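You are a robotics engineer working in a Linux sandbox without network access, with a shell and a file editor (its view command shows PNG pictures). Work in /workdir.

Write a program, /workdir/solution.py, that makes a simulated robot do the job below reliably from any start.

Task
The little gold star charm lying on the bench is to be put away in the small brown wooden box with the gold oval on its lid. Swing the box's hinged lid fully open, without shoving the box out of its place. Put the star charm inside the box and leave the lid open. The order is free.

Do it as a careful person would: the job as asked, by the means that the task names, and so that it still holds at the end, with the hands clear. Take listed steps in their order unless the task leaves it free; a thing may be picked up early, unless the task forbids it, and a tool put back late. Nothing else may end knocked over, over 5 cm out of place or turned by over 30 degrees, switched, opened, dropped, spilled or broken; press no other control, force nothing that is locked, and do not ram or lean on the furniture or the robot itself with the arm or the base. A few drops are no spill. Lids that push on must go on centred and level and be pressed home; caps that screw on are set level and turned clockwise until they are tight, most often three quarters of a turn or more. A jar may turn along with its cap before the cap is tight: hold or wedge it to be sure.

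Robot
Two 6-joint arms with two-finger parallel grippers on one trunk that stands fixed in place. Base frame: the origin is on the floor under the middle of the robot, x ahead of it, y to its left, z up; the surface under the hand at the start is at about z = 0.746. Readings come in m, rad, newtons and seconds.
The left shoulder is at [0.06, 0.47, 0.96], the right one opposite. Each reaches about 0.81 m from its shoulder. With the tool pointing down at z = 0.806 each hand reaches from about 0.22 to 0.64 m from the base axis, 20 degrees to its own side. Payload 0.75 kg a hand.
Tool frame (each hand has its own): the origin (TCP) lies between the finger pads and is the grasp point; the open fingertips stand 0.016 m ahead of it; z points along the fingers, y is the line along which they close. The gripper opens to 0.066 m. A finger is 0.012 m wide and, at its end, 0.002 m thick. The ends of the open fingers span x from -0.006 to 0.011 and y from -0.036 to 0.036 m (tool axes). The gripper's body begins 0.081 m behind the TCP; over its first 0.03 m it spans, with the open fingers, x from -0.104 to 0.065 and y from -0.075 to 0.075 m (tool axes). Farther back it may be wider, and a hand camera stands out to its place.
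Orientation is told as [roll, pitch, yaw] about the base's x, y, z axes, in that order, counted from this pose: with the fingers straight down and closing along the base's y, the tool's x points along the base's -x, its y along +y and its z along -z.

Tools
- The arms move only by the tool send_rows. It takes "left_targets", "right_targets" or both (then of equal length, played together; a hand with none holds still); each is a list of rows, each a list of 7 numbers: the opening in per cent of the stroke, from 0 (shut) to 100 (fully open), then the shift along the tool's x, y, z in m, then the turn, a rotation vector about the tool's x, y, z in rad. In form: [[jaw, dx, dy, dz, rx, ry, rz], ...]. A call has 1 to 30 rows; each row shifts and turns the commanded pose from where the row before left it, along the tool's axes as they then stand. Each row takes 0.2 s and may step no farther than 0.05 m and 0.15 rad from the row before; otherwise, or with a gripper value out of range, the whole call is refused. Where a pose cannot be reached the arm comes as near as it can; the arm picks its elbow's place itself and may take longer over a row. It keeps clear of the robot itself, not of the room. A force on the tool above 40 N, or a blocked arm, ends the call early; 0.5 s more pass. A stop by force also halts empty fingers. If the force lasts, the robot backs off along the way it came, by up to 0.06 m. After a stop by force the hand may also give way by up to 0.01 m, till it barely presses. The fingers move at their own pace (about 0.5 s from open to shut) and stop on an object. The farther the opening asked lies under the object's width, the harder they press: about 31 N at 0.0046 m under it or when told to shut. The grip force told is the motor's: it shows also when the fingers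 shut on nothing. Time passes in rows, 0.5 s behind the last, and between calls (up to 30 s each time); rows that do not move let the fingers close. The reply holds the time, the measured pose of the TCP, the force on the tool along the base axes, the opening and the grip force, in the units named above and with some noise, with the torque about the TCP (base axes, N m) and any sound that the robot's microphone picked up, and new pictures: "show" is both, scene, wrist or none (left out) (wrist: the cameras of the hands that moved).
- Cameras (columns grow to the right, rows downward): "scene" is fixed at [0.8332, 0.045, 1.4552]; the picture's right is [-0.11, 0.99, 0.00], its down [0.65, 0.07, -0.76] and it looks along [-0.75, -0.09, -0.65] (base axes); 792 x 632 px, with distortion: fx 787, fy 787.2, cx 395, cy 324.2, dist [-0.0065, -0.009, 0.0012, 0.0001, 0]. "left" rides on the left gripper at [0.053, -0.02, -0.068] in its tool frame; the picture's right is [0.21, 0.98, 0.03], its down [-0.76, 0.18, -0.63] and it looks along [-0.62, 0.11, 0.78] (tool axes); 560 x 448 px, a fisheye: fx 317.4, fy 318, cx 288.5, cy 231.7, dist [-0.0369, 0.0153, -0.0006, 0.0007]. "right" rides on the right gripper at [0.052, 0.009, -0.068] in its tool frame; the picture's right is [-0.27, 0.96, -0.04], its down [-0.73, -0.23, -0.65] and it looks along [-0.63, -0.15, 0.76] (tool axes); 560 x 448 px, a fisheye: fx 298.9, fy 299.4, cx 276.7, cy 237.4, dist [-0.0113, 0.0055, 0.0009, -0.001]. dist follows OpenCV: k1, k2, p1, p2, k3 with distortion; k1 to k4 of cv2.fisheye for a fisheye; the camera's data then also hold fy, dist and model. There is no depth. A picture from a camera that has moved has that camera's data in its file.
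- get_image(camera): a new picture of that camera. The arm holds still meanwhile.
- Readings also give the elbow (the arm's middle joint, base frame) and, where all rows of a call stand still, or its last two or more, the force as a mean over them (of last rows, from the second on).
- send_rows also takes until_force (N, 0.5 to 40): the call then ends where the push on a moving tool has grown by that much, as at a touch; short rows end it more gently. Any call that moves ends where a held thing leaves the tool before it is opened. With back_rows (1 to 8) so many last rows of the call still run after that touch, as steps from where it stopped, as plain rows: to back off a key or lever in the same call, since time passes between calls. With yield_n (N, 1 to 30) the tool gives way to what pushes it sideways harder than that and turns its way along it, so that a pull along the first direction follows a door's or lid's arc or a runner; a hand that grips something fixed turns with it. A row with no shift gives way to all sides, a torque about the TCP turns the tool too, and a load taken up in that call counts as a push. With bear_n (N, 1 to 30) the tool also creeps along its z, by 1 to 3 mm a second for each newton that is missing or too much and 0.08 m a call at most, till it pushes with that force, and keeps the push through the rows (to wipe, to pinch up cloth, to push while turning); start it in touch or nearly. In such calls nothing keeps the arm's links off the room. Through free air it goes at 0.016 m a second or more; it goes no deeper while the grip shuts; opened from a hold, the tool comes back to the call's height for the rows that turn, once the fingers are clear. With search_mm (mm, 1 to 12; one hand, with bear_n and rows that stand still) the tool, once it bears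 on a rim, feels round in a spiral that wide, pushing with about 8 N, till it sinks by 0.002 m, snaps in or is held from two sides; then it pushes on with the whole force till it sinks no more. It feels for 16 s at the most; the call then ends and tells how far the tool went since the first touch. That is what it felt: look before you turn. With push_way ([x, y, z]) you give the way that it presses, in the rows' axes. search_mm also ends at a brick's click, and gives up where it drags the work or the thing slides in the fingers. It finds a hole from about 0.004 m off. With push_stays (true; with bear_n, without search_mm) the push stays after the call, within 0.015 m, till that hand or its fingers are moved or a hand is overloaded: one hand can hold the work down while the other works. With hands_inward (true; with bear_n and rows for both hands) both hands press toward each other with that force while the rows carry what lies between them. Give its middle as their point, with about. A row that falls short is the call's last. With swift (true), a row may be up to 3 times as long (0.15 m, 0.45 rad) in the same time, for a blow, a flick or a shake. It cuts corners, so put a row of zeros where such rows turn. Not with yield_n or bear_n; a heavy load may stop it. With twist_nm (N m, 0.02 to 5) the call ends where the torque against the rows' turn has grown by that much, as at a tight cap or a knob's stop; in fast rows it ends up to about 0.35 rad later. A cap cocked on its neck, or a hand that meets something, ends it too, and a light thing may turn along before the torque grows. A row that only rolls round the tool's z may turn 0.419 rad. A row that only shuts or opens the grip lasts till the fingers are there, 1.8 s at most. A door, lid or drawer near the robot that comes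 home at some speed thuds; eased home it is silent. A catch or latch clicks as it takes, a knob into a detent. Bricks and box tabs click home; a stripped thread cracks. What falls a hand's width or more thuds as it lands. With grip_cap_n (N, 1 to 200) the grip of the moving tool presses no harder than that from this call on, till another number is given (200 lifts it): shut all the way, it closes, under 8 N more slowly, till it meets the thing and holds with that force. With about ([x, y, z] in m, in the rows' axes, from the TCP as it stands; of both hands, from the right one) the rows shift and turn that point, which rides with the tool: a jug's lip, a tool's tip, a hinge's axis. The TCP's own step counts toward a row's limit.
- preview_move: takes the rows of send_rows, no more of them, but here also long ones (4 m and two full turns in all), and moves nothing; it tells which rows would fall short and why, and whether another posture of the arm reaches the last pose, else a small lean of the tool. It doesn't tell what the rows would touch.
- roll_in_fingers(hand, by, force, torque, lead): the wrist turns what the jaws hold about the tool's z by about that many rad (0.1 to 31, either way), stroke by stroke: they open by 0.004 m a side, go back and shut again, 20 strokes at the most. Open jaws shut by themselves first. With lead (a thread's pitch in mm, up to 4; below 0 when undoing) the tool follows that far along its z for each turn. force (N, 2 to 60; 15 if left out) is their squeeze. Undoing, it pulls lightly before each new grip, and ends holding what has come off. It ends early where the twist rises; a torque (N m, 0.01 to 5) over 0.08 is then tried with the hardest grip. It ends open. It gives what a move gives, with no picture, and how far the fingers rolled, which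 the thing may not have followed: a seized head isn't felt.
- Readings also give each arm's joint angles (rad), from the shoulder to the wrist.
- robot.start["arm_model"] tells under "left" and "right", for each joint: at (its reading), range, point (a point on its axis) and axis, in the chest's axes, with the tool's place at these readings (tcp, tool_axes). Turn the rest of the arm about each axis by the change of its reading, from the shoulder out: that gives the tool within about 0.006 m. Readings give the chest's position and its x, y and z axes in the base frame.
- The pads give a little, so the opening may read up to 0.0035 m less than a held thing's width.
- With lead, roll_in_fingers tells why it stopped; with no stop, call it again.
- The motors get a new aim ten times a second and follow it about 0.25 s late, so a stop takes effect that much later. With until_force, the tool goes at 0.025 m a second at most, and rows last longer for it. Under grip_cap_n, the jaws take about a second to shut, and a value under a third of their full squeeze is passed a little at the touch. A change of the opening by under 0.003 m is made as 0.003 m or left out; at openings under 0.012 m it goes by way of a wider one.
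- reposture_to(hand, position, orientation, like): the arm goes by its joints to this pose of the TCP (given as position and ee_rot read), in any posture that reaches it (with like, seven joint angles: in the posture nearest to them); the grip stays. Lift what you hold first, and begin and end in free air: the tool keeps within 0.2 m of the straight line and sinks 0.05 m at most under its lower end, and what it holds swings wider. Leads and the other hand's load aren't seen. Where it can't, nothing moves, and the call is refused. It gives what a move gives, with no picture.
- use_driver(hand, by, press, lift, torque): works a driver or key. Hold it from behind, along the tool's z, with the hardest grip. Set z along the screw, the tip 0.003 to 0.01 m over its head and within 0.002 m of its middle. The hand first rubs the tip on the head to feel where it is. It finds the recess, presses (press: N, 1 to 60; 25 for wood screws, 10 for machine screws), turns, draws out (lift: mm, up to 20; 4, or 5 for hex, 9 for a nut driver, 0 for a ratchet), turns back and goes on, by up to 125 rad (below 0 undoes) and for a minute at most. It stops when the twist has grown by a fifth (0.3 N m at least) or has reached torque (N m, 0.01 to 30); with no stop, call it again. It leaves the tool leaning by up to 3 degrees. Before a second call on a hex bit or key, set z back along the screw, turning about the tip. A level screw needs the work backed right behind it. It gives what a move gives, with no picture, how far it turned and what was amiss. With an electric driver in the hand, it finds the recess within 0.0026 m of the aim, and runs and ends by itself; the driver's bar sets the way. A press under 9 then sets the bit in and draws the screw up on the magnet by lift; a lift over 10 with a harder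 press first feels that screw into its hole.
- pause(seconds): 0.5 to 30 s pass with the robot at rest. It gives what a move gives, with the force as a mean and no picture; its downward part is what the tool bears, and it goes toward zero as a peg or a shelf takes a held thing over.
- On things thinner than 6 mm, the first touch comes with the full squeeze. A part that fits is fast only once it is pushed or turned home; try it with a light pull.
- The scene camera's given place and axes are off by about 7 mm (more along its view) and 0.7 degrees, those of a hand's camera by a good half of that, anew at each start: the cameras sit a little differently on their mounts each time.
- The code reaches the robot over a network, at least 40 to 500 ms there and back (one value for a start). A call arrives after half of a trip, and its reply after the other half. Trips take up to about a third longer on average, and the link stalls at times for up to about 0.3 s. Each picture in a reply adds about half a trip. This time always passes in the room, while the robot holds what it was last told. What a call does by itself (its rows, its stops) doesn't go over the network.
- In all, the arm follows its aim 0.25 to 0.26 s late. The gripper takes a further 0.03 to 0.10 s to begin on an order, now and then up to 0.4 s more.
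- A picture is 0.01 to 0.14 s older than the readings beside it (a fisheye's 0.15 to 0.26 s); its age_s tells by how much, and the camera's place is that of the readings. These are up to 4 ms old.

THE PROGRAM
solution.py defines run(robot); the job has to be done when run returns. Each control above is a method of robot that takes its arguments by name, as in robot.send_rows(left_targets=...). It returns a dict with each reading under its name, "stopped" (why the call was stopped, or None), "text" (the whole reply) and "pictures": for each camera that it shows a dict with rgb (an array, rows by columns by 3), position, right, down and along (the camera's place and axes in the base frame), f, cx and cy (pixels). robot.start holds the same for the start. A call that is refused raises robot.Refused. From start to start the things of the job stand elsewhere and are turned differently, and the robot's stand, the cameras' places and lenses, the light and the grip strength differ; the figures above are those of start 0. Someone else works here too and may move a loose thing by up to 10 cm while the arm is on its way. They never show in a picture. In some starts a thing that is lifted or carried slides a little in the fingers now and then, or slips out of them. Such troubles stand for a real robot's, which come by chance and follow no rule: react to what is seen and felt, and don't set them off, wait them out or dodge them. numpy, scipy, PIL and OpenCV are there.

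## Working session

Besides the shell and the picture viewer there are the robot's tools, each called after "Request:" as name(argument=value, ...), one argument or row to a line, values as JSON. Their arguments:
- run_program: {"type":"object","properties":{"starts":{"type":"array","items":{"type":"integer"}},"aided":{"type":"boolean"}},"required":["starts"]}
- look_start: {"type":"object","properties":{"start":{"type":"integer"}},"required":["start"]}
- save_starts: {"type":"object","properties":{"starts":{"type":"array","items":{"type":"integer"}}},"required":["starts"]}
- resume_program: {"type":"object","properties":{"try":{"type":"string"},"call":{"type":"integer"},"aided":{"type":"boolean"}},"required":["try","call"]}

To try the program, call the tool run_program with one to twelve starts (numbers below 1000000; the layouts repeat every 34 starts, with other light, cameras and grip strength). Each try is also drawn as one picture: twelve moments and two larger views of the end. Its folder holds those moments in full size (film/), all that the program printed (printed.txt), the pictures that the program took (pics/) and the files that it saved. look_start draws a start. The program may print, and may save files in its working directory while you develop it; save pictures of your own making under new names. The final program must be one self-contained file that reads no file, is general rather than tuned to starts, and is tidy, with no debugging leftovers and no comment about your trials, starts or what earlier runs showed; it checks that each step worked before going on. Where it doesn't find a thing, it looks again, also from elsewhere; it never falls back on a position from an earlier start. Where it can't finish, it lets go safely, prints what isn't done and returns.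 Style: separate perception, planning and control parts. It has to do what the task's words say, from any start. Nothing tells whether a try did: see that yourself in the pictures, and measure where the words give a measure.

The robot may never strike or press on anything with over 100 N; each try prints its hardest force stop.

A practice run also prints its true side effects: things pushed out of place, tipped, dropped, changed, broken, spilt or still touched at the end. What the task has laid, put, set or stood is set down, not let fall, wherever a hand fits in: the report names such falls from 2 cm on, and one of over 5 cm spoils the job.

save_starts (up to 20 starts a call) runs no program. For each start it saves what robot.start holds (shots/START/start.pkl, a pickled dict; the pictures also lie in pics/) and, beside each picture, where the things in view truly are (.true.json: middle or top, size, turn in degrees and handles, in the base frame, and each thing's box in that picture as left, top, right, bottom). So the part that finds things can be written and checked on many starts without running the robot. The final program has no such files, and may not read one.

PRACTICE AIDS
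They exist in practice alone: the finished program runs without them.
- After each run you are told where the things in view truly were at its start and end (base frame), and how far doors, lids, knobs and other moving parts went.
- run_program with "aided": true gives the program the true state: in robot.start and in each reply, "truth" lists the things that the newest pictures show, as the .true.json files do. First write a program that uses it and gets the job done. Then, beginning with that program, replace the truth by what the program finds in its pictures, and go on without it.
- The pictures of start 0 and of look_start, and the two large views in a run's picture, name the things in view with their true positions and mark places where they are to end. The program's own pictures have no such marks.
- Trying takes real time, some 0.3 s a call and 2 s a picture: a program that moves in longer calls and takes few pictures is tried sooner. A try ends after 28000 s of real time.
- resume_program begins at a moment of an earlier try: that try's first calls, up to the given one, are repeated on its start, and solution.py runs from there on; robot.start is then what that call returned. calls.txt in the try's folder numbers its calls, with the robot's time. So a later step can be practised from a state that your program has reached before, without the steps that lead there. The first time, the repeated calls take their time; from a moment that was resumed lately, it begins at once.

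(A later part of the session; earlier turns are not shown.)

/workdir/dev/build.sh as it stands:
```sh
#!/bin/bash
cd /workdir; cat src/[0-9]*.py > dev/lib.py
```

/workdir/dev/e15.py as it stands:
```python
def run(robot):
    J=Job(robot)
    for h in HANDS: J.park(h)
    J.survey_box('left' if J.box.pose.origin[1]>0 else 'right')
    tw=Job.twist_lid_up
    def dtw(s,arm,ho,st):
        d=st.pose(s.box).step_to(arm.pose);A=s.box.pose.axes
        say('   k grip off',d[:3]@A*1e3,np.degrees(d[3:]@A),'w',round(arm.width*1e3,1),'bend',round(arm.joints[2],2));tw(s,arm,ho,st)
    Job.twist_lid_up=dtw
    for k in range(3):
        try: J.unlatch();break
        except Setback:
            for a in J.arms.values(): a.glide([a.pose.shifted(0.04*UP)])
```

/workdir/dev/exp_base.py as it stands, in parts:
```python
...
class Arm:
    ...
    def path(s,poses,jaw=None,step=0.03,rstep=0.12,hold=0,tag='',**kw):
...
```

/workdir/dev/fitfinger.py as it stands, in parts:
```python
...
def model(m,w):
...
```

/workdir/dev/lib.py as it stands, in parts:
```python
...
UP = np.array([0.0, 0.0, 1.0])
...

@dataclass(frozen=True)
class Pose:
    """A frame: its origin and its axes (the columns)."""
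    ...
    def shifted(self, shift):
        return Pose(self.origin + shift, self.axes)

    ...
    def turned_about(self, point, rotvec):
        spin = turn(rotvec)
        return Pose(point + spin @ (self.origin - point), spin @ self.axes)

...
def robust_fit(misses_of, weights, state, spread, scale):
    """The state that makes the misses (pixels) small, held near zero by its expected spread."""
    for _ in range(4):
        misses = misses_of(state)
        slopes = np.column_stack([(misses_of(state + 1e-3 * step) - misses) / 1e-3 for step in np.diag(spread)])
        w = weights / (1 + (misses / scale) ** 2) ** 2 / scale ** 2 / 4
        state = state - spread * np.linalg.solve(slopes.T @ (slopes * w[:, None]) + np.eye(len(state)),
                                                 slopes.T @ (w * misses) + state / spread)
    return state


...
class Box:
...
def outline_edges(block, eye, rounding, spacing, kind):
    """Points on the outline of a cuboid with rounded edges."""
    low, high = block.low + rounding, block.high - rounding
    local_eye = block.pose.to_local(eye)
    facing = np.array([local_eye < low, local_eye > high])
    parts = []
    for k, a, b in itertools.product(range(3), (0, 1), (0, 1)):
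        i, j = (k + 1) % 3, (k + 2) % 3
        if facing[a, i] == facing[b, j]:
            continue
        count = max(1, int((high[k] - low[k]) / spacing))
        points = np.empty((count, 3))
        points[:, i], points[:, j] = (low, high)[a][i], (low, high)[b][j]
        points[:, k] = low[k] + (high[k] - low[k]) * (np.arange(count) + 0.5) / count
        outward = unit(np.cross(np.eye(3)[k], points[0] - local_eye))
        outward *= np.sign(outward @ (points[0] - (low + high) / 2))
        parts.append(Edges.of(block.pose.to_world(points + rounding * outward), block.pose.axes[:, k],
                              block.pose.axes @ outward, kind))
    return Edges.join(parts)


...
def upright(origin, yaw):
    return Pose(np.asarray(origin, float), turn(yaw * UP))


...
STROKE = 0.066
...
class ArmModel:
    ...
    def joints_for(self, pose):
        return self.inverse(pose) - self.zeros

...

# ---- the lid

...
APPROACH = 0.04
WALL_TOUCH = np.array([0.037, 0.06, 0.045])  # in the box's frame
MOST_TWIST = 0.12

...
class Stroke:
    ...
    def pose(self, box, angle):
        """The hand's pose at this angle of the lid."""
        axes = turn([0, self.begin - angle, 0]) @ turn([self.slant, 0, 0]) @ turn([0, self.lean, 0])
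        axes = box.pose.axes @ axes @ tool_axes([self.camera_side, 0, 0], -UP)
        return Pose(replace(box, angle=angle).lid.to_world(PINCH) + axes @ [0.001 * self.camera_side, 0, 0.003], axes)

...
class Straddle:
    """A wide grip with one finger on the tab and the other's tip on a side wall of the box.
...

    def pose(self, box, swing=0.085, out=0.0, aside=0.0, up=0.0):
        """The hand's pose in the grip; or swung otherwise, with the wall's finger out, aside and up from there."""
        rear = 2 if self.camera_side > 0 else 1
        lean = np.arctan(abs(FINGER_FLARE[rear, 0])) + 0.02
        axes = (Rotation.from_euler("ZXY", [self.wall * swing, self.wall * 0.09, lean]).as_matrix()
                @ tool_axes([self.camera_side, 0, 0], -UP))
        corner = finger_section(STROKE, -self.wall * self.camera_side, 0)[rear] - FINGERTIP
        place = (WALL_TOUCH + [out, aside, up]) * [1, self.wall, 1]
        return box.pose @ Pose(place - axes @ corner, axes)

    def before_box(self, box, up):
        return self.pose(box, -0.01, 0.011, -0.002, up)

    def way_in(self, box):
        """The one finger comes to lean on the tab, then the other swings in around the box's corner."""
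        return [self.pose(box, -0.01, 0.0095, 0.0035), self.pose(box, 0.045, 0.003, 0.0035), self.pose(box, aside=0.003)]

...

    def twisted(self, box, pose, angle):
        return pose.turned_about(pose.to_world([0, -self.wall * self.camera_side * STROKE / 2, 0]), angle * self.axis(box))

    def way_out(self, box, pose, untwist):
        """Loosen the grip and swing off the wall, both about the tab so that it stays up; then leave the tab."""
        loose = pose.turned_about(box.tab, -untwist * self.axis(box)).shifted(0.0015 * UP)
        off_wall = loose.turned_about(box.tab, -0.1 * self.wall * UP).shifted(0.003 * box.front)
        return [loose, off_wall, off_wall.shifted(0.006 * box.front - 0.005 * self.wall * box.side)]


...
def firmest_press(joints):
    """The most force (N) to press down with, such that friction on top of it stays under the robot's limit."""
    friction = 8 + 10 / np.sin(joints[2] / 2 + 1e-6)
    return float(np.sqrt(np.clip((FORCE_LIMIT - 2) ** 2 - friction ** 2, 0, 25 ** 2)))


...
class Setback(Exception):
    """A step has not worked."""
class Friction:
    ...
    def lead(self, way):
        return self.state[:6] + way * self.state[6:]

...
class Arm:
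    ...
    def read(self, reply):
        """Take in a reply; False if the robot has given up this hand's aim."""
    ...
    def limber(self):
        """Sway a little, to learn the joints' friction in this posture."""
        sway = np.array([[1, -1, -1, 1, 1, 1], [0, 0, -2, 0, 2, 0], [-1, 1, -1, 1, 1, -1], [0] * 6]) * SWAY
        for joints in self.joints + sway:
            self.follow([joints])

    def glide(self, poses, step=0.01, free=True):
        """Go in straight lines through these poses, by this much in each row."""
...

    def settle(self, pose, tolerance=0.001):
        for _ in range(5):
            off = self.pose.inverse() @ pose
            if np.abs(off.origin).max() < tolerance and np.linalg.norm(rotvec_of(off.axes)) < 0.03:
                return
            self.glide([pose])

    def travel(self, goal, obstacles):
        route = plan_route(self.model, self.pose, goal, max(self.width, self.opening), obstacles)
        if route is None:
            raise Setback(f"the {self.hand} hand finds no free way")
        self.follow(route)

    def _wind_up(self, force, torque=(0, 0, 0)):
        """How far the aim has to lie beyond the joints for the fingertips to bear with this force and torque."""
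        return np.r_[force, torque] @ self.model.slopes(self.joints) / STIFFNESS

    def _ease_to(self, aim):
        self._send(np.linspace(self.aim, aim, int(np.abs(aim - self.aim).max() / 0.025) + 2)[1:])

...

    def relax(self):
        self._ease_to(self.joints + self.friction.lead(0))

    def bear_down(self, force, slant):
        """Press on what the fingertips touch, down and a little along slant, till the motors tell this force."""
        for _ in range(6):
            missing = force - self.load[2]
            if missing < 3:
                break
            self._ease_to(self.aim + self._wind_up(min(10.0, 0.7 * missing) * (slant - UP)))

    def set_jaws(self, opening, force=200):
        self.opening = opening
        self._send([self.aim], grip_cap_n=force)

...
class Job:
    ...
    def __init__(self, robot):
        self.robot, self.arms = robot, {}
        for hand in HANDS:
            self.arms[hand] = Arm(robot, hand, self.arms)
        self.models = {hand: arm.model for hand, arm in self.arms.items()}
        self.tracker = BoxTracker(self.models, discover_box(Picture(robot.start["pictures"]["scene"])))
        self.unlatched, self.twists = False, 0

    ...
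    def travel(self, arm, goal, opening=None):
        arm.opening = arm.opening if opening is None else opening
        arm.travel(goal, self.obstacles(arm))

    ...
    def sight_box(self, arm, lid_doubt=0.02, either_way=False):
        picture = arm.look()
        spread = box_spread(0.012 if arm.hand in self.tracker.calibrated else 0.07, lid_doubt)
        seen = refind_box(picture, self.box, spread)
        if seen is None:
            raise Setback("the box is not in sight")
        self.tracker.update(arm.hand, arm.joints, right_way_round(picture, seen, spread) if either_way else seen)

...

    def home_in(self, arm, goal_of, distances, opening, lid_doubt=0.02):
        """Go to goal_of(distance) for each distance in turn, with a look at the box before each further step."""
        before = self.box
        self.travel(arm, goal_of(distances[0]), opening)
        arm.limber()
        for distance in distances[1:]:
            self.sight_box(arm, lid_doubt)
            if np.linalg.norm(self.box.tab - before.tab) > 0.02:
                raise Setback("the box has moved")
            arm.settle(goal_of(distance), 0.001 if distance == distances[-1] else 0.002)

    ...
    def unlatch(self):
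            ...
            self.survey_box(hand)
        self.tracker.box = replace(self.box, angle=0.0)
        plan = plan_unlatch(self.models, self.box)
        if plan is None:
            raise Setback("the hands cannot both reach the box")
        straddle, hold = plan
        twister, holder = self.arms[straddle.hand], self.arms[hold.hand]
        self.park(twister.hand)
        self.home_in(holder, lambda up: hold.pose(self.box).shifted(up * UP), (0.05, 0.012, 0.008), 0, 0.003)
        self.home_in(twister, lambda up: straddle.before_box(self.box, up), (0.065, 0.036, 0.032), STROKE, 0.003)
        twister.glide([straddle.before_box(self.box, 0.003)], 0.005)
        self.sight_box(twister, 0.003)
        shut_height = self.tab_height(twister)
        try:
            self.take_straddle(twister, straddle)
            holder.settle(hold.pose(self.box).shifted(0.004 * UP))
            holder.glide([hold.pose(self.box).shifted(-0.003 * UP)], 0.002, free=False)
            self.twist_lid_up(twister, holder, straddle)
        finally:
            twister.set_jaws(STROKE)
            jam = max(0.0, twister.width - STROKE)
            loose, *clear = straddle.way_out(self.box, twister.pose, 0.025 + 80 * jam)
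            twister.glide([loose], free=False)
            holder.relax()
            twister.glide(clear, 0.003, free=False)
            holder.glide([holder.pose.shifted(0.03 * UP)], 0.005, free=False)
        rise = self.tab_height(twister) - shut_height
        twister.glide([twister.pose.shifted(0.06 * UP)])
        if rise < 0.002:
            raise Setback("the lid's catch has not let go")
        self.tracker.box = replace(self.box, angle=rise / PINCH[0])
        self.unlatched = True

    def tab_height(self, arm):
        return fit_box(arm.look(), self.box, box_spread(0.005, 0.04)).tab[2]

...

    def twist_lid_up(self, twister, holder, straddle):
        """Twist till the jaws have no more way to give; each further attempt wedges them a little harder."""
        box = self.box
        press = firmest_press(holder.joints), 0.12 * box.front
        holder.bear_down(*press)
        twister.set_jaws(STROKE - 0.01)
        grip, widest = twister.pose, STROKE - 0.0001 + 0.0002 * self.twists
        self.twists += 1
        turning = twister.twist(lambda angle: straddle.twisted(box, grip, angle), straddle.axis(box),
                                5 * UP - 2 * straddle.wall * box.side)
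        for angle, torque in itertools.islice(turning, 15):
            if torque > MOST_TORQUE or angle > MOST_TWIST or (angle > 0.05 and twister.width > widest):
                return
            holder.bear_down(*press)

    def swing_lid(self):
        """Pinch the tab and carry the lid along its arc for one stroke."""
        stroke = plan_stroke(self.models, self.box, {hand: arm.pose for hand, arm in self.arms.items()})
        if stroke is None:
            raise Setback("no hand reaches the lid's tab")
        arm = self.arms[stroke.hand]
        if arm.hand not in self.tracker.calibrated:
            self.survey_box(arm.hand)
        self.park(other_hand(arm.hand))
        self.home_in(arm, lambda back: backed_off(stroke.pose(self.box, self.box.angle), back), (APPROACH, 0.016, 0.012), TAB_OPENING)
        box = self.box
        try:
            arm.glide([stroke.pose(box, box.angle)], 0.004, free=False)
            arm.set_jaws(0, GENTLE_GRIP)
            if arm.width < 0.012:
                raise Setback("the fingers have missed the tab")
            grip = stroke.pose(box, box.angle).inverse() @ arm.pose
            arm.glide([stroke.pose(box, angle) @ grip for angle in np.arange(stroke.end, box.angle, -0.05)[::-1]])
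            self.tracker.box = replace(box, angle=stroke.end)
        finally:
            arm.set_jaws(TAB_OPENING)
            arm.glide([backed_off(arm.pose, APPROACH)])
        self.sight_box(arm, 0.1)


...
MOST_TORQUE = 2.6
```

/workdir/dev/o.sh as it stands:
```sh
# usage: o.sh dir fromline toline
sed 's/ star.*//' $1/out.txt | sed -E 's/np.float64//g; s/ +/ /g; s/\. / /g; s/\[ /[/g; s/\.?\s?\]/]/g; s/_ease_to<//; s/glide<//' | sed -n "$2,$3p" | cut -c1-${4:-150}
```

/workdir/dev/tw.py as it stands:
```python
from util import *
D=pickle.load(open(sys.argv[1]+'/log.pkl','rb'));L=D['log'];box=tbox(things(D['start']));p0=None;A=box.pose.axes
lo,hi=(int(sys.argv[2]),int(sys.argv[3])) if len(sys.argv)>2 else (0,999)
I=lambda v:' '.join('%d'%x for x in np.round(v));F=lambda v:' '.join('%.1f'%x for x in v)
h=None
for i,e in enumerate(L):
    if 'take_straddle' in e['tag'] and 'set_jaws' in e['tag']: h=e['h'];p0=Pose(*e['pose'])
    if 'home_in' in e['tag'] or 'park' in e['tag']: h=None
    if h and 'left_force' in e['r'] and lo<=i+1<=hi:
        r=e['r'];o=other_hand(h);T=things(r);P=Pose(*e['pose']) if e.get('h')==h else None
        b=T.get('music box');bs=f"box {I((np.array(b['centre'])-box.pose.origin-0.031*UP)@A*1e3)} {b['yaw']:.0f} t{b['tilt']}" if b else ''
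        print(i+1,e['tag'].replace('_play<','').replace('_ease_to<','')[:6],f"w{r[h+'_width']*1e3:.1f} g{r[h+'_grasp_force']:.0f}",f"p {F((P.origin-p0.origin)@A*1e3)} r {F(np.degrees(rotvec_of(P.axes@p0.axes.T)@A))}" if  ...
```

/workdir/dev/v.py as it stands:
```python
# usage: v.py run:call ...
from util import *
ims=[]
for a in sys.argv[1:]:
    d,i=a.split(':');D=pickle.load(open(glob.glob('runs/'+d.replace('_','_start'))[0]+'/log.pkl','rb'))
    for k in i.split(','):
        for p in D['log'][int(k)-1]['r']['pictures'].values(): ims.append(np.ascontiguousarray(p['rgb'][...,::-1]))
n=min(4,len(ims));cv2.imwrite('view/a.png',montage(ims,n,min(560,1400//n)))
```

```bash
cd /workdir; python dev/tw.py runs/032_start19 49 63; echo; python dev/tw.py runs/032_start1 97 112; grep -h -e Setback -e '!! [0-9]' runs/032*/out.txt | cut -c1-70
```

```text
49 set_ja w64.4 g20 p -0.8 -0.2 0.5 r 0.1 -0.2 -0.1 F 6 5 4 T -0.4 H 12 -10 24 lid 0.0 box -1 -2 0 -167 t0 
50 twist w64.4 g19 p -1.2 0.2 1.7 r 0.8 -0.0 -0.2 F 10 7 -3 T -1.2 H 10 -10 25 lid 0.1 box -1 -2 0 -167 t1 
51 twist w64.7 g20 p -0.2 2.2 3.2 r 2.4 -0.7 0.8 F 10 5 -1 T -1.1 H 9 -11 27 lid 0.1 box -1 -1 1 -166 t2 
52 twist w65.3 g21 p -0.2 2.7 3.6 r 3.8 -0.7 1.0 F 11 6 0 T -1.2 H 8 -11 27 lid 0.1 box -1 -1 1 -166 t2 
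53 twist w65.7 g20 p -0.4 3.4 4.1 r 5.4 -0.7 1.2 F 11 7 -1 T -1.3 H 9 -10 26 lid 0.1 box -1 -1 1 -166 t2 
54 twist w66.3 g20 p -0.4 4.0 5.5 r 7.2 -0.6 1.1 F 9 7 -3 T -1.6 H 9 -11 27 lid 1.0 box -1 -1 1 -166 t2 
55 set_ja w66.3 g1 p -0.5 4.1 5.5 r 7.5 -0.4 1.3 F 8 5 0 T -1.4 H 8 -10 27 lid 1.2 box -1 -1 1 -166 t2 
56 glide< w66.0 g0 p 0.6 4.3 5.4 r 5.0 -1.0 1.8 F -16 -10 -13 T 0.2 H 10 -11 26 lid -0.0 box -1 0 1 -166 t2 
57 relax w66.0 g0 - F -15 -9 -13 T 0.2 H 3 -4 0 lid 0.0 box -1 0 1 -166 t2 
58 glide< w66.0 g0 p 11.6 7.4 6.6 r 4.6 -0.7 7.0 F -12 -11 -9 T 0.2 H 2 -2 -2 lid 0.0 box 7 0 1 -163 t2 
59 glide< w66.0 g0 - F -12 -10 -10 T 0.2 H -3 2 -10 lid 0.0 box 7 0 1 -163 t2 
61 glide< w66.0 g0 p 11.7 7.5 66.7 r 4.3 -0.8 6.6 F 2 1 -11 T -0.2 H -2 3 -10 lid 0.0 box 28 2 19 -162 t38 
62 glide w66.0 g0 p 11.5 6.5 109.9 r 4.1 -0.6 7.0 F 1 0 -11 T -0.2 H -3 2 -10 lid -0.0 box 51 4 0 -161 t0 
63 glide w66.0 g0 - F 0 0 -10 T -0.2 H -2 2 -9 lid -0.0 box 51 4 0 -161 t0 

97 bear_d w65.0 g7 - F 12 -20 -1 T 0.3 H 3 11 26 lid 0.0 box 0 1 1 98 t0 
98 set_ja w64.7 g21 p 0.4 -0.1 0.1 r -0.0 -0.2 0.0 F 13 -20 -1 T 0.3 H 3 10 26 lid 0.0 box 0 1 0 98 t0 
99 twist w64.8 g22 p 0.9 -0.9 0.2 r -0.7 -0.2 -0.2 F 18 -26 -2 T 1.4 H 3 10 26 lid 0.1 box 1 1 0 98 t0 
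100 twist w65.6 g22 p 4.3 -4.9 1.2 r -3.0 -0.4 -1.8 F 15 -20 -1 T 1.3 H 2 8 25 lid 0.1 box 3 -1 0 96 t0 
101 twist w66.1 g22 p 4.7 -5.9 2.1 r -5.1 -0.7 -1.6 F 18 -24 -7 T 1.5 H 2 7 26 lid 0.9 box 3 -1 0 96 t0 
102 twist w66.4 g22 p 4.8 -6.2 3.3 r -7.2 -0.9 -1.7 F 18 -25 -7 T 2.4 H 2 6 26 lid 2.5 box 3 -1 0 96 t0 
103 set_ja w66.5 g2 p 4.8 -6.2 3.3 r -7.2 -0.9 -1.7 F 17 -24 -7 T 2.2 H 1 5 27 lid 2.5 box 3 -1 0 96 t0 
104 glide< w66.1 g0 p 4.5 -4.7 3.2 r -3.3 -0.8 -1.8 F -13 23 -2 T -0.5 H 2 6 23 lid 1.0 box 3 -1 0 97 t0 
105 relax w66.1 g0 - F -14 21 -1 T -0.5 H -3 -3 -2 lid 1.0 box 3 -1 0 97 t0 
106 glide< w66.0 g0 p 16.2 -10.0 4.9 r -3.2 -0.8 -7.4 F -16 26 1 T -0.4 H -2 -3 -2 lid 0.0 box 3 0 0 96 t0 
107 glide< w66.0 g0 - F -16 27 -1 T -0.4 H 0 -1 -10 lid 0.0 box 3 0 0 96 t0 
109 glide< w66.0 g0 p 15.4 -10.2 63.4 r -3.2 -0.9 -7.5 F 5 -8 -7 T -0.2 H 0 -1 -9 lid 0.0 box 3 0 0 96 t0 
110 glide w66.0 g0 p 15.4 -10.4 101.9 r -3.2 -0.8 -7.7 F -18 30 -6 T -0.3 H 0 0 -9 lid 0.0 box 3 0 0 96 t0 
111 glide w66.0 g0 - F -17 28 -5 T -0.3 H 8 11 -3 lid 0.0 box 3 0 0 96 t0 
112 travel w66.0 g0 p 62.5 398.2 245.0 r -6.7 -12.8 -13.4 F 14 -4 7 T -0.0 H 6 9 -3 lid 0.0 box 3 0 0 96 t0 
   !! Setback 62 the lid's catch has not let go
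   !! Setback 109 the lid's catch has not let go
   !! Setback 132 the box is not in sight
   !! 22 stopped in row 3 (left hand): the force on the tool passed it
   !! 23 stopped in row 3 (left hand): the force on the tool passed it
   !! 24 stopped in row 2 (left hand): the force on the tool passed it
   !! 25 stopped in row 2 (left hand): the force on the tool passed it
   !! Setback 25 the left hand was stopped: stopped in row 2 (left han
   !! Setback 75 the lid's catch has not let go
   !! Setback 75 the left hand cannot reach that far
    raise Setback("the lid's catch has not let go")
<run_path>.Setback: the lid's catch has not let go
    raise Setback(f"the {self.hand} hand cannot reach that far")
<run_path>.Setback: the left hand cannot reach that far
   !! Setback 61 the lid's catch has not let go
   !! Setback 71 the box has moved
   !! 115 stopped in row 3 (right hand): the force on the tool passed 
   !! Setback 115 the left hand was stopped: stopped in row 3 (right h
```

```bash
cd /workdir; python dev/v.py 032_19:39,60 032_1:108
```

```text
(no output)
```

View /workdir/view/a.png

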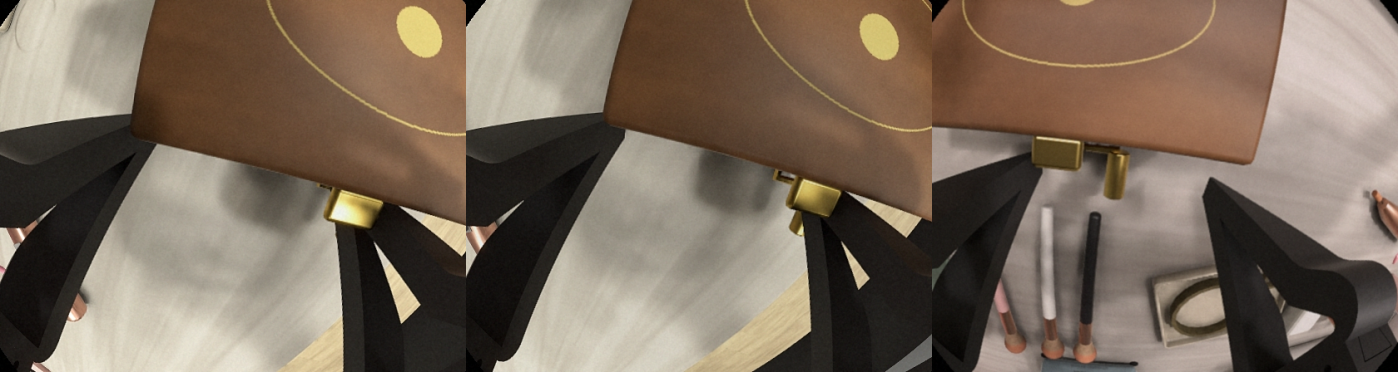

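```bash
cd /workdir; python - <<'E'
p='src/21_plan.py';s=open(p).read()
s=s.replace("swing=0.085,","swing=0.11,").replace("MOST_TWIST = 0.12","MOST_TWIST = 0.17")
s=s.replace("self.pose(box, -0.01, 0.011, -0.002, up)","self.pose(box, -0.01, 0.012, -0.002, up)")
s=s.replace("self.pose(box, -0.01, 0.0095, 0.0035), self.pose(box, 0.045, 0.003, 0.0035), self.pose(box, aside=0.003)]","self.pose(box, -0.01, 0.011, 0.0035), self.pose(box, 0.05, 0.0045, 0.0035), self.pose(box, aside=0.0025)]")
a=s.index('    def way_out');b=s.index('@dataclass(frozen=True)\nclass Hold')
s=s[:a]+'''    def swung_out(self, box, pose):
        """Turned about the tab till the other finger is off the wall."""
        return pose.turned_about(box.tab, -0.15 * self.wall * UP)


'''+s[b:]
open(p,'w').write(s)

p='src/30_arm.py';s=open(p).read()
a=s.index('    def twist');b=s.index('    def relax')
s=s[:a]+'''    def urge(self, start, goal, force, torque):
        """Go on from about the start to the goal, bearing on the work with this force and torque."""
        joints = self.model.joints_for(goal)
        way = np.clip((joints - self.model.joints_for(start)) / 0.002, -1, 1)
        self._ease_to(joints + self.friction.lead(way) + self._wind_up(force, torque))

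'''+s[b:]
s=s.replace('''    def bear_down(self, force, slant):
        """Press on what the fingertips touch, down and a little along slant, till the motors tell this force."""''','''    def bear_down(self, force):
        """Press on what the fingertips touch, till the motors tell this force."""''')
s=s.replace("self._wind_up(min(10.0, 0.7 * missing) * (slant - UP))","self._wind_up(-min(10.0, 0.7 * missing) * UP)").replace("tolerance=0.001)","tolerance=0.0013)").replace("for _ in range(5):\n            off","for _ in range(4):\n            off")
open(p,'w').write(s)

p='src/40_job.py';s=open(p).read()
a=s.index('            self.twist_lid_up(twister');b=s.index('        rise = self')
s=s[:a]+'''            self.twist_lid_up(twister, holder, straddle)
        finally:
            twister.set_jaws(STROKE)
            twister.glide([straddle.before_box(self.box, 0.008)], 0.003, free=False)
            holder.relax()
            holder.glide([holder.pose.shifted(0.03 * UP)], 0.005, free=False)
'''+s[b:]
a=s.index('    def twist_lid_up');b=s.index('    def swing_lid')
s=s[:a]+'''    def twist_lid_up(self, twister, holder, straddle):
        """Twist till the tab has risen. The jaws may wedge by then, so they swing off the wall while still twisting."""
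        box, axis, press = self.box, straddle.axis(self.box), firmest_press(holder.joints)
        sideways, swing = straddle.wall * box.side, straddle.wall * UP
        holder.bear_down(press)
        twister.set_jaws(STROKE - 0.01)
        grip, height = twister.pose, self.tab_height(twister)
        angle = torque = 0.0
        for _ in range(15):
            twister.urge(*(straddle.twisted(box, grip, angle + step) for step in (0, 0.012)),
                         1.5 * UP - 2 * sideways, max(torque - 0.2, 0.3) * axis + 0.25 * swing)
            holder.bear_down(press)
            angle, torque = straddle.twist_of(box, twister.pose) - straddle.twist_of(box, grip), -twister.torque @ axis
            if (torque > MOST_TORQUE or angle > MOST_TWIST or twister.width > STROKE + 0.0005
                    or (angle > 0.03 and self.tab_height(twister) > height + 0.0033)):
                break
        twister.set_jaws(STROKE)
        if twister.width > STROKE + 0.0001 or -twister.torque @ axis > 0.7:
            twister.urge(twister.pose, straddle.swung_out(box, twister.pose),
                         1.5 * UP + 3 * sideways - 2 * box.front, 0.8 * axis - 0.4 * swing)

'''+s[b:]
s=s.replace("self.unlatched, self.twists = False, 0","self.unlatched = False").replace("0.001 if distance == distances[-1]","0.0013 if distance == distances[-1]")
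open(p,'w').write(s)
p='src/21_plan.py';s=open(p).read()
s=s.replace('''    def swung_out(''','''    def twist_of(self, box, pose):
        """How far the tab's finger has been turned up above the other."""
        return np.arcsin(self.wall * self.camera_side * pose.axes[2, 1])

    def swung_out(''').replace("def twist_of(self, box, pose)","def twist_of(self, pose)")
open(p,'w').write(s)
p='src/40_job.py';s=open(p).read();s=s.replace("twist_of(box, ","twist_of(");open(p,'w').write(s)
E
sed -i 's/range(3)/range(1)/' dev/e15.py; bash dev/build.sh; cat dev/lib.py dev/e15.py dev/wrap.py > solution.py; python - <<'E'
import sys;sys.path.insert(0,'dev')
from lib import *
b=Box(upright([.3,0,.75],0.4),0)
for cs in (1,-1):
  for w in (1,-1):
    s=Straddle('left',cs,w);p=s.pose(b);print(round(s.twist_of(p),3),round(s.twist_of(s.twisted(b,p,0.1)),3))
E
```

```text
-0.09 0.009
-0.09 0.009
-0.09 0.009
-0.09 0.009
```

Request:
run_program(
  starts=[1,19],
  aided=true,
)

```text
start 1: the program ran to its end; ended at 75 s after 35 calls; force stops 0; side effects: none; picture: runs/033_start1/film.png
truly, at the start (base frame, m): music box lid middle [0.329, 0.004, 0.822], turned to -0.0 degrees (shut 0.0, open 100.0); star charm middle [0.398, -0.161, 0.757], turned 63.0 degrees; music box middle [0.329, 0.004, 0.785], turned 98.0 degrees; music box crank middle [0.388, 0.03, 0.784], turned to 0.5 degrees (shut 0.0, open 360.0); nail drill bit middle [0.364, 0.264, 0.766], turned to 0.0 degrees (shut 0.0, open 360.0); ring middle [0.463, 0.177, 0.761], turned -68.0 degrees; bangle middle [0.5, 0.131, 0.763], turned -68.0 degrees; ring dish middle [0.494, 0.147, 0.76], turned -68.0 degrees; ring middle [0.497, 0.191, 0.762], turned -68.0 degrees; felt cleaning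 pad middle [0.505, 0.252, 0.768]; nail drill switch middle [0.384, 0.354, 0.784], slid to 0.0 (shut 0.0, open 0.008); make-up brush middle [0.51, 0.031, 0.764], turned 4.0 degrees; nail drill middle [0.383, 0.35, 0.767], turned -102.0 degrees; make-up brush middle [0.513, 0.002, 0.764], turned 4.0 degrees; nail polish cap middle [0.523, 0.341, 0.809], turned -64.0 degrees; brush washer key middle [0.477, -0.147, 0.782], slid to -0.0 (shut 0.0, open 0.002)
truly, at the end (base frame, m): music box lid middle [0.334, 0.005, 0.822], turned to -0.0 degrees (shut 0.0, open 100.0); star charm middle [0.398, -0.161, 0.757], turned 63.0 degrees; music box middle [0.334, 0.005, 0.785], turned 98.0 degrees; music box crank middle [0.393, 0.03, 0.788], turned to -10.7 degrees (shut 0.0, open 360.0); make-up brush middle [0.51, 0.031, 0.764], turned 4.0 degrees; bangle middle [0.5, 0.131, 0.763], turned -68.0 degrees; make-up brush middle [0.513, 0.002, 0.764], turned 4.0 degrees; ring dish middle [0.494, 0.147, 0.76], turned -68.0 degrees; ring middle [0.463, 0.177, 0.761], turned -68.0 degrees; make-up brush middle [0.52, -0.041, 0.764], turned 8.0 degrees; ring middle [0.497, 0.191, 0.762], turned -68.0 degrees; brush washer key middle [0.477, -0.147, 0.782], slid to -0.0 (shut 0.0, open 0.002); brush washer mat middle [0.543, -0.128, 0.788], turned to -0.0 degrees (shut 0.0, open 360.0); brush washer middle [0.529, -0.132, 0.793], turned -74.0 degrees; ultrasonic cleaner key middle [0.627, 0.015, 0.788], slid to -0.0 (shut 0.0, open 0.002); nail drill bit middle [0.364, 0.264, 0.766], turned to 0.0 degrees (shut 0.0, open 360.0)
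truly, parts that move: music box lid turns from 0 (shut) to 100 (open) degrees: -0 at the start, -0 to -0 on the way, -0 at the end; music box crank turns from 0 (shut) to 360 (open) degrees: 0.5 at the start, -10.7 to 0.5 on the way, -10.7 at the end; nail drill bit turns from 0 (shut) to 360 (open) degrees: 0 at the start, 0 to 0 on the way, 0 at the end; nail drill switch slides from 0 (shut) to 8 (open) mm: 0 at the start, 0 to 0 on the way, 0 at the end; brush washer key slides from 0 (shut) to 2 (open) mm: -0 at the start, -0 to -0 on the way, -0 at the end; bag sealer arm turns from 0 (shut) to 18 (open) degrees: -0 at the start, -0 to -0 on the way, -0 at the end; brush washer mat turns from 0 (shut) to 360 (open) degrees: -0 at the start, -0 to -0 on the way, -0 at the end; ultrasonic cleaner key slides from 0 (shut) to 2 (open) mm: -0 at the start, -0 to -0 on the way, -0 at the end

start 19: the program ran to its end; ended at 66 s after 29 calls; force stops 1, the hardest at 44 N; side effects: none; picture: runs/033_start19/film.png
truly, at the start (base frame, m): music box lid middle [0.307, 0.155, 0.819], turned to -0.0 degrees (shut 0.0, open 100.0); star charm middle [0.266, 0.054, 0.755], turned 93.0 degrees; music box middle [0.307, 0.155, 0.783], turned -166.0 degrees; nail drill switch middle [0.443, 0.357, 0.781], slid to 0.0 (shut 0.0, open 0.008); nail drill middle [0.446, 0.354, 0.764], turned -45.0 degrees; music box crank middle [0.275, 0.211, 0.781], turned to 0.5 degrees (shut 0.0, open 360.0); gel brush middle [0.571, 0.469, 0.831], turned -90.0 degrees; loose nail tip middle [0.448, 0.476, 0.754], turned 47.0 degrees; gel brush middle [0.571, 0.496, 0.831], turned -90.0 degrees; nail drill bit middle [0.508, 0.292, 0.763], turned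 to 0.0 degrees (shut 0.0, open 360.0); nail polish cap middle [0.596, 0.372, 0.807], turned -88.0 degrees; nail polish cap middle [0.596, 0.408, 0.807], turned -115.0 degrees; brush washer key middle [0.493, -0.132, 0.779], slid to -0.0 (shut 0.0, open 0.002); loose nail tip middle [0.519, 0.453, 0.754], turned -70.0 degrees; gel brush pot middle [0.571, 0.483, 0.794], turned -90.0 degrees; nail polish cap middle [0.616, 0.31, 0.807], turned -56.0 degrees
truly, at the end (base frame, m): music box lid middle [0.31, 0.152, 0.819], turned to -0.0 degrees (shut 0.0, open 100.0); star charm middle [0.266, 0.054, 0.755], turned 93.0 degrees; music box middle [0.31, 0.151, 0.783], turned -167.0 degrees; music box crank middle [0.279, 0.208, 0.781], turned to 0.5 degrees (shut 0.0, open 360.0); nail drill switch middle [0.443, 0.357, 0.781], slid to 0.0 (shut 0.0, open 0.008); nail drill middle [0.446, 0.354, 0.764], turned -45.0 degrees; nail drill bit middle [0.508, 0.292, 0.763], turned to 0.0 degrees (shut 0.0, open 360.0); ring middle [0.553, 0.185, 0.758], turned -90.0 degrees; felt cleaning pad middle [0.571, 0.248, 0.765]; ring dish middle [0.571, 0.143, 0.757], turned -90.0 degrees; bangle middle [0.571, 0.125, 0.76], turned -90.0 degrees; ring middle [0.59, 0.185, 0.759], turned -90.0 degrees; make-up brush middle [0.546, 0.039, 0.762], turned -6.0 degrees; nail polish bottle middle [0.616, 0.31, 0.775], turned -56.0 degrees; nail polish bottle middle [0.596, 0.372, 0.775], turned -88.0 degrees; make-up brush middle [0.561, -0.002, 0.762], turned 0.0 degrees
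truly, parts that move: music box lid turns from 0 (shut) to 100 (open) degrees: -0 at the start, -0 to -0 on the way, -0 at the end; nail drill switch slides from 0 (shut) to 8 (open) mm: 0 at the start, 0 to 0 on the way, 0 at the end; music box crank turns from 0 (shut) to 360 (open) degrees: 0.5 at the start, 0.5 to 0.5 on the way, 0.5 at the end; nail drill bit turns from 0 (shut) to 360 (open) degrees: 0 at the start, 0 to 0 on the way, 0 at the end; brush washer key slides from 0 (shut) to 2 (open) mm: -0 at the start, -0 to -0 on the way, -0 at the end
```

```bash
cd /workdir; bash dev/o.sh runs/033_start1 23 32 140; bash dev/o.sh runs/033_start19 18 31 140
```

```text
23 l limber<home_in<unlatch at [373 33.3 863.8] miss [1.6 -0.5 0] w 66.0 F [5 -5 6] lid -0.0 box [0.329, 0.004, 0.785] 98.0 t0
24 l limber<home_in<unlatch at [371.3 33.6 861.2] miss [0.2 -0.5 -2.1] w 66.0 F [23 -29 0] lid -0.0 box [0.329, 0.004, 0.785] 98.0 t0
 sight 25 left 0.86 [-3.4 -1 -6.6] [0.2 0.1 -0.1] lid -0.1 box [320.4 2.4 758.4] 8.9 lid -0.0 box [0.329, 0.004, 0.785] 98.0 t0
26 l settle<home_in at [369.3 34.7 836.8] miss [-0.2 -0.7 1.4] w 66.0 F [4 -4 6] lid -0.0 box [0.329, 0.004, 0.785] 98.0 t0
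 sight 27 left 0.88 [-0.4 -0.6 -0.4] [0.1 0.1 -0.2] lid -0.1 box [320.4 1.6 758.2] 8.8 lid -0.0 box [0.329, 0.004, 0.785] 98.0 t0
28 l settle<home_in at [371.1 33.3 833.1] miss [1.6 -1.2 2] w 66.0 F [-2 3 4] lid -0.0 box [0.329, 0.004, 0.785] 98.0 t0
29 l settle<home_in at [369.6 36.9 829.7] miss [0 2.4 -1.5] w 66.0 F [-10 14 1] lid -0.0 box [0.329, 0.004, 0.785] 98.0 t0
30 l settle<home_in at [371.7 31.6 836.3] miss [2.1 -2.9 5.3] w 66.0 F [4 -4 -3] lid -0.0 box [0.329, 0.004, 0.785] 98.0 t0
31 l settle<home_in at [370.1 34.8 830.7] miss [0.6 0.3 -0.5] w 66.0 F [22 -26 -3] lid -0.0 box [0.329, 0.004, 0.785] 98.0 t0
32 l unlatch at [379.7 34.2 824.7] miss [10.4 -0.4 22.8] w 63.6 F [12 -6 24] lid -0.0 box [0.334, 0.005, 0.792] 98.0 t9
18 l travel<travel<home_in at [319.9 213.6 859.4] miss [1.4 0.3 0.2] w 66.0 F [3 0 8] lid -0.0 box [0.307, 0.155, 0.783] -166.0 t0
19 l limber<home_in<unlatch at [329.2 214.5 869.4] miss [0.4 1.8 -0.8] w 66.0 F [-2 -0 -10] lid -0.0 box [0.307, 0.155, 0.783] -166.0 t0
20 l limber<home_in<unlatch at [328.9 204.8 874.1] miss [0.6 -0.3 1.5] w 66.0 F [-10 10 -1] lid -0.0 box [0.307, 0.155, 0.783] -166.0 t0
21 l limber<home_in<unlatch at [323.5 210.4 860.5] miss [0.3 0.4 -0.8] w 66.0 F [3 -1 7] lid -0.0 box [0.307, 0.155, 0.783] -166.0 t0
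22 l limber<home_in<unlatch at [320.5 214.7 858.3] miss [0.5 1.2 -1.1] w 66.0 F [10 -11 -3] lid -0.0 box [0.307, 0.155, 0.783] -166.0 t0
 sight 23 left 0.8 [4.3 7.4 -2.1] [0.3 0.2 1.1] lid 0.0 box [308.8 158.5 753] 103.4 lid -0.0 box [0.307, 0.155, 0.783] -166.0 t0
24 l settle<home_in at [321.5 217.4 830.4] miss [0.7 1 0.4] w 66.0 F [2 -2 8] lid -0.0 box [0.307, 0.155, 0.783] -166.0 t0
 sight 25 left 0.74 [-0 -0.7 -0] [0.2 0.1 0] lid 0.0 box [309.1 157.6 753.1] 103.4 lid -0.0 box [0.307, 0.155, 0.783] -166.0 t0
26 l settle<home_in at [321.6 216 826.3] miss [0.5 0.5 0.1] w 66.0 F [2 -2 6] lid -0.0 box [0.307, 0.155, 0.783] -166.0 t0
 !! 27 stopped in row 6 (left hand): the force on the tool passed i [] None
 !! Setback 27 the left hand was stopped: stopped in row 6 (left hand): the force on the tool passed its limit at 44 N (the readings are fro
28 l glide at [324.9 212.8 863.5] miss [-0.9 0.7 -0.8] w 66.0 F [-0 2 -11] lid -0.0 box [0.31, 0.151, 0.783] -167.0 t0
29 r glide at [268.4 113.1 875.4] miss [0.4 -0.2 -0.6] w 0.0 F [-1 -2 -9] lid -0.0 box [0.31, 0.151, 0.783] -167.0 t0
cpu 3.6
```

```bash
cd /workdir; python - <<'E'
p='src/21_plan.py';s=open(p).read()
s=s.replace("self.pose(box, -0.01, 0.012, -0.002, up)","self.pose(box, -0.01, 0.012, -0.002 - 0.2 * min(up, 0.03), up)")
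open(p,'w').write(s)
p='src/40_job.py';s=open(p).read()
a=s.index('    def home_in');b=s.index('    # ---- the lid')
s=s[:a]+'''    def home_in(self, arm, goal_of, far, near, opening, lid_doubt=0.02):
        """Go to goal_of(far), then to goal_of(near), with a look at the box from each."""
        before = self.box

        def look():
            self.sight_box(arm, lid_doubt)
            if np.linalg.norm(self.box.tab - before.tab) > 0.02:
                raise Setback("the box has moved")

        self.travel(arm, goal_of(far), opening)
        arm.limber()
        look()
        arm.settle(goal_of(near), 0.003)
        look()

'''+s[b:]
s=s.replace("(0.05, 0.012, 0.008), 0,","0.05, 0.012, 0,").replace("(0.065, 0.036, 0.032)","0.055, 0.036").replace("(APPROACH, 0.016, 0.012)","APPROACH, 0.015")
s=s.replace("holder.settle(hold.pose(self.box).shifted(0.004 * UP))","holder.settle(hold.pose(self.box).shifted(0.006 * UP), 0.002)")
open(p,'w').write(s)
E
bash dev/build.sh; cat dev/lib.py dev/e15.py dev/wrap.py > solution.py
```

```text
(no output)
```

Request:
run_program(
  starts=[1,19],
  aided=true,
)

```text
start 1: the program ran to its end; ended at 93 s after 52 calls; force stops 0; side effects: music box lid is still touched; picture: runs/034_start1/film.png
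truly, at the start (base frame, m): music box lid middle [0.329, 0.004, 0.822], turned to -0.0 degrees (shut 0.0, open 100.0); star charm middle [0.398, -0.161, 0.757], turned 63.0 degrees; music box middle [0.329, 0.004, 0.785], turned 98.0 degrees; music box crank middle [0.388, 0.03, 0.784], turned to 0.5 degrees (shut 0.0, open 360.0); nail drill bit middle [0.364, 0.264, 0.766], turned to 0.0 degrees (shut 0.0, open 360.0); ring middle [0.463, 0.177, 0.761], turned -68.0 degrees; bangle middle [0.5, 0.131, 0.763], turned -68.0 degrees; ring dish middle [0.494, 0.147, 0.76], turned -68.0 degrees; ring middle [0.497, 0.191, 0.762], turned -68.0 degrees; felt cleaning pad middle [0.505, 0.252, 0.768]; nail drill switch middle [0.384, 0.354, 0.784], slid to 0.0 (shut 0.0, open 0.008); make-up brush middle [0.51, 0.031, 0.764], turned 4.0 degrees; nail drill middle [0.383, 0.35, 0.767], turned -102.0 degrees; make-up brush middle [0.513, 0.002, 0.764], turned 4.0 degrees; nail polish cap middle [0.523, 0.341, 0.809], turned -64.0 degrees; brush washer key middle [0.477, -0.147, 0.782], slid to -0.0 (shut 0.0, open 0.002)
truly, at the end (base frame, m): music box lid middle [0.331, 0.003, 0.845], turned to 33.4 degrees (shut 0.0, open 100.0); star charm middle [0.398, -0.161, 0.757], turned 63.0 degrees; music box middle [0.34, 0.004, 0.785], turned 95.0 degrees; music box crank middle [0.401, 0.025, 0.782], turned to 8.1 degrees (shut 0.0, open 360.0); make-up brush middle [0.51, 0.031, 0.764], turned 4.0 degrees; bangle middle [0.5, 0.131, 0.763], turned -68.0 degrees; make-up brush middle [0.513, 0.002, 0.764], turned 4.0 degrees; ring dish middle [0.494, 0.147, 0.76], turned -68.0 degrees; ring middle [0.463, 0.177, 0.761], turned -68.0 degrees; make-up brush middle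 [0.52, -0.041, 0.764], turned 8.0 degrees; brush washer key middle [0.477, -0.147, 0.782], slid to -0.0 (shut 0.0, open 0.002); ring middle [0.497, 0.191, 0.762], turned -68.0 degrees; brush washer middle [0.529, -0.132, 0.793], turned -74.0 degrees; nail drill bit middle [0.364, 0.264, 0.766], turned to 0.0 degrees (shut 0.0, open 360.0); ultrasonic cleaner key middle [0.627, 0.015, 0.788], slid to -0.0 (shut 0.0, open 0.002); felt cleaning pad middle [0.505, 0.252, 0.768]
truly, parts that move: music box lid turns from 0 (shut) to 100 (open) degrees: -0 at the start, -0 to 33.4 on the way, 33.4 at the end; music box crank turns from 0 (shut) to 360 (open) degrees: 0.5 at the start, 0.5 to 8.1 on the way, 8.1 at the end; nail drill bit turns from 0 (shut) to 360 (open) degrees: 0 at the start, 0 to 0 on the way, 0 at the end; nail drill switch slides from 0 (shut) to 8 (open) mm: 0 at the start, 0 to 0 on the way, 0 at the end; brush washer key slides from 0 (shut) to 2 (open) mm: -0 at the start, -0 to -0 on the way, -0 at the end; bag sealer arm turns from 0 (shut) to 18 (open) degrees: -0 at the start, -0 to -0 on the way, -0 at the end; brush washer mat turns from 0 (shut) to 360 (open) degrees: -0 at the start, -0 to -0 on the way, -0 at the end; ultrasonic cleaner key slides from 0 (shut) to 2 (open) mm: -0 at the start, -0 to -0 on the way, -0 at the end

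start 19: the program ran to its end; ended at 92 s after 54 calls; force stops 0; side effects: none; picture: runs/034_start19/film.png
truly, at the start (base frame, m): music box lid middle [0.307, 0.155, 0.819], turned to -0.0 degrees (shut 0.0, open 100.0); star charm middle [0.266, 0.054, 0.755], turned 93.0 degrees; music box middle [0.307, 0.155, 0.783], turned -166.0 degrees; nail drill switch middle [0.443, 0.357, 0.781], slid to 0.0 (shut 0.0, open 0.008); nail drill middle [0.446, 0.354, 0.764], turned -45.0 degrees; music box crank middle [0.275, 0.211, 0.781], turned to 0.5 degrees (shut 0.0, open 360.0); gel brush middle [0.571, 0.469, 0.831], turned -90.0 degrees; loose nail tip middle [0.448, 0.476, 0.754], turned 47.0 degrees; gel brush middle [0.571, 0.496, 0.831], turned -90.0 degrees; nail drill bit middle [0.508, 0.292, 0.763], turned to 0.0 degrees (shut 0.0, open 360.0); nail polish cap middle [0.596, 0.372, 0.807], turned -88.0 degrees; nail polish cap middle [0.596, 0.408, 0.807], turned -115.0 degrees; brush washer key middle [0.493, -0.132, 0.779], slid to -0.0 (shut 0.0, open 0.002); loose nail tip middle [0.519, 0.453, 0.754], turned -70.0 degrees; gel brush pot middle [0.571, 0.483, 0.794], turned -90.0 degrees; nail polish cap middle [0.616, 0.31, 0.807], turned -56.0 degrees
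truly, at the end (base frame, m): music box lid middle [0.31, 0.153, 0.821], turned to 2.6 degrees (shut 0.0, open 100.0); star charm middle [0.266, 0.054, 0.755], turned 93.0 degrees; music box middle [0.31, 0.153, 0.783], turned -169.0 degrees; music box crank middle [0.281, 0.21, 0.781], turned to 0.7 degrees (shut 0.0, open 360.0); nail drill switch middle [0.443, 0.357, 0.781], slid to 0.0 (shut 0.0, open 0.008); nail drill middle [0.446, 0.354, 0.764], turned -45.0 degrees; nail drill bit middle [0.508, 0.292, 0.763], turned to 0.0 degrees (shut 0.0, open 360.0); ring middle [0.553, 0.185, 0.758], turned -90.0 degrees; felt cleaning pad middle [0.571, 0.248, 0.765]; ring dish middle [0.571, 0.143, 0.757], turned -90.0 degrees; bangle middle [0.571, 0.125, 0.76], turned -90.0 degrees; make-up brush middle [0.546, 0.039, 0.762], turned -6.0 degrees; nail polish bottle middle [0.616, 0.31, 0.775], turned -56.0 degrees; loose nail tip middle [0.519, 0.453, 0.754], turned -70.0 degrees; make-up brush middle [0.561, -0.002, 0.762], turned 0.0 degrees; make-up brush middle [0.561, -0.032, 0.762], turned 0.0 degrees
truly, parts that move: music box lid turns from 0 (shut) to 100 (open) degrees: -0 at the start, -0 to 2.6 on the way, 2.6 at the end; nail drill switch slides from 0 (shut) to 8 (open) mm: 0 at the start, 0 to 0 on the way, 0 at the end; music box crank turns from 0 (shut) to 360 (open) degrees: 0.5 at the start, 0.4 to 0.7 on the way, 0.7 at the end; nail drill bit turns from 0 (shut) to 360 (open) degrees: 0 at the start, 0 to 0 on the way, 0 at the end; brush washer key slides from 0 (shut) to 2 (open) mm: -0 at the start, -0 to -0 on the way, -0 at the end; ultrasonic cleaner key slides from 0 (shut) to 2 (open) mm: -0 at the start, -0 to -0 on the way,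 -0 at the end
```

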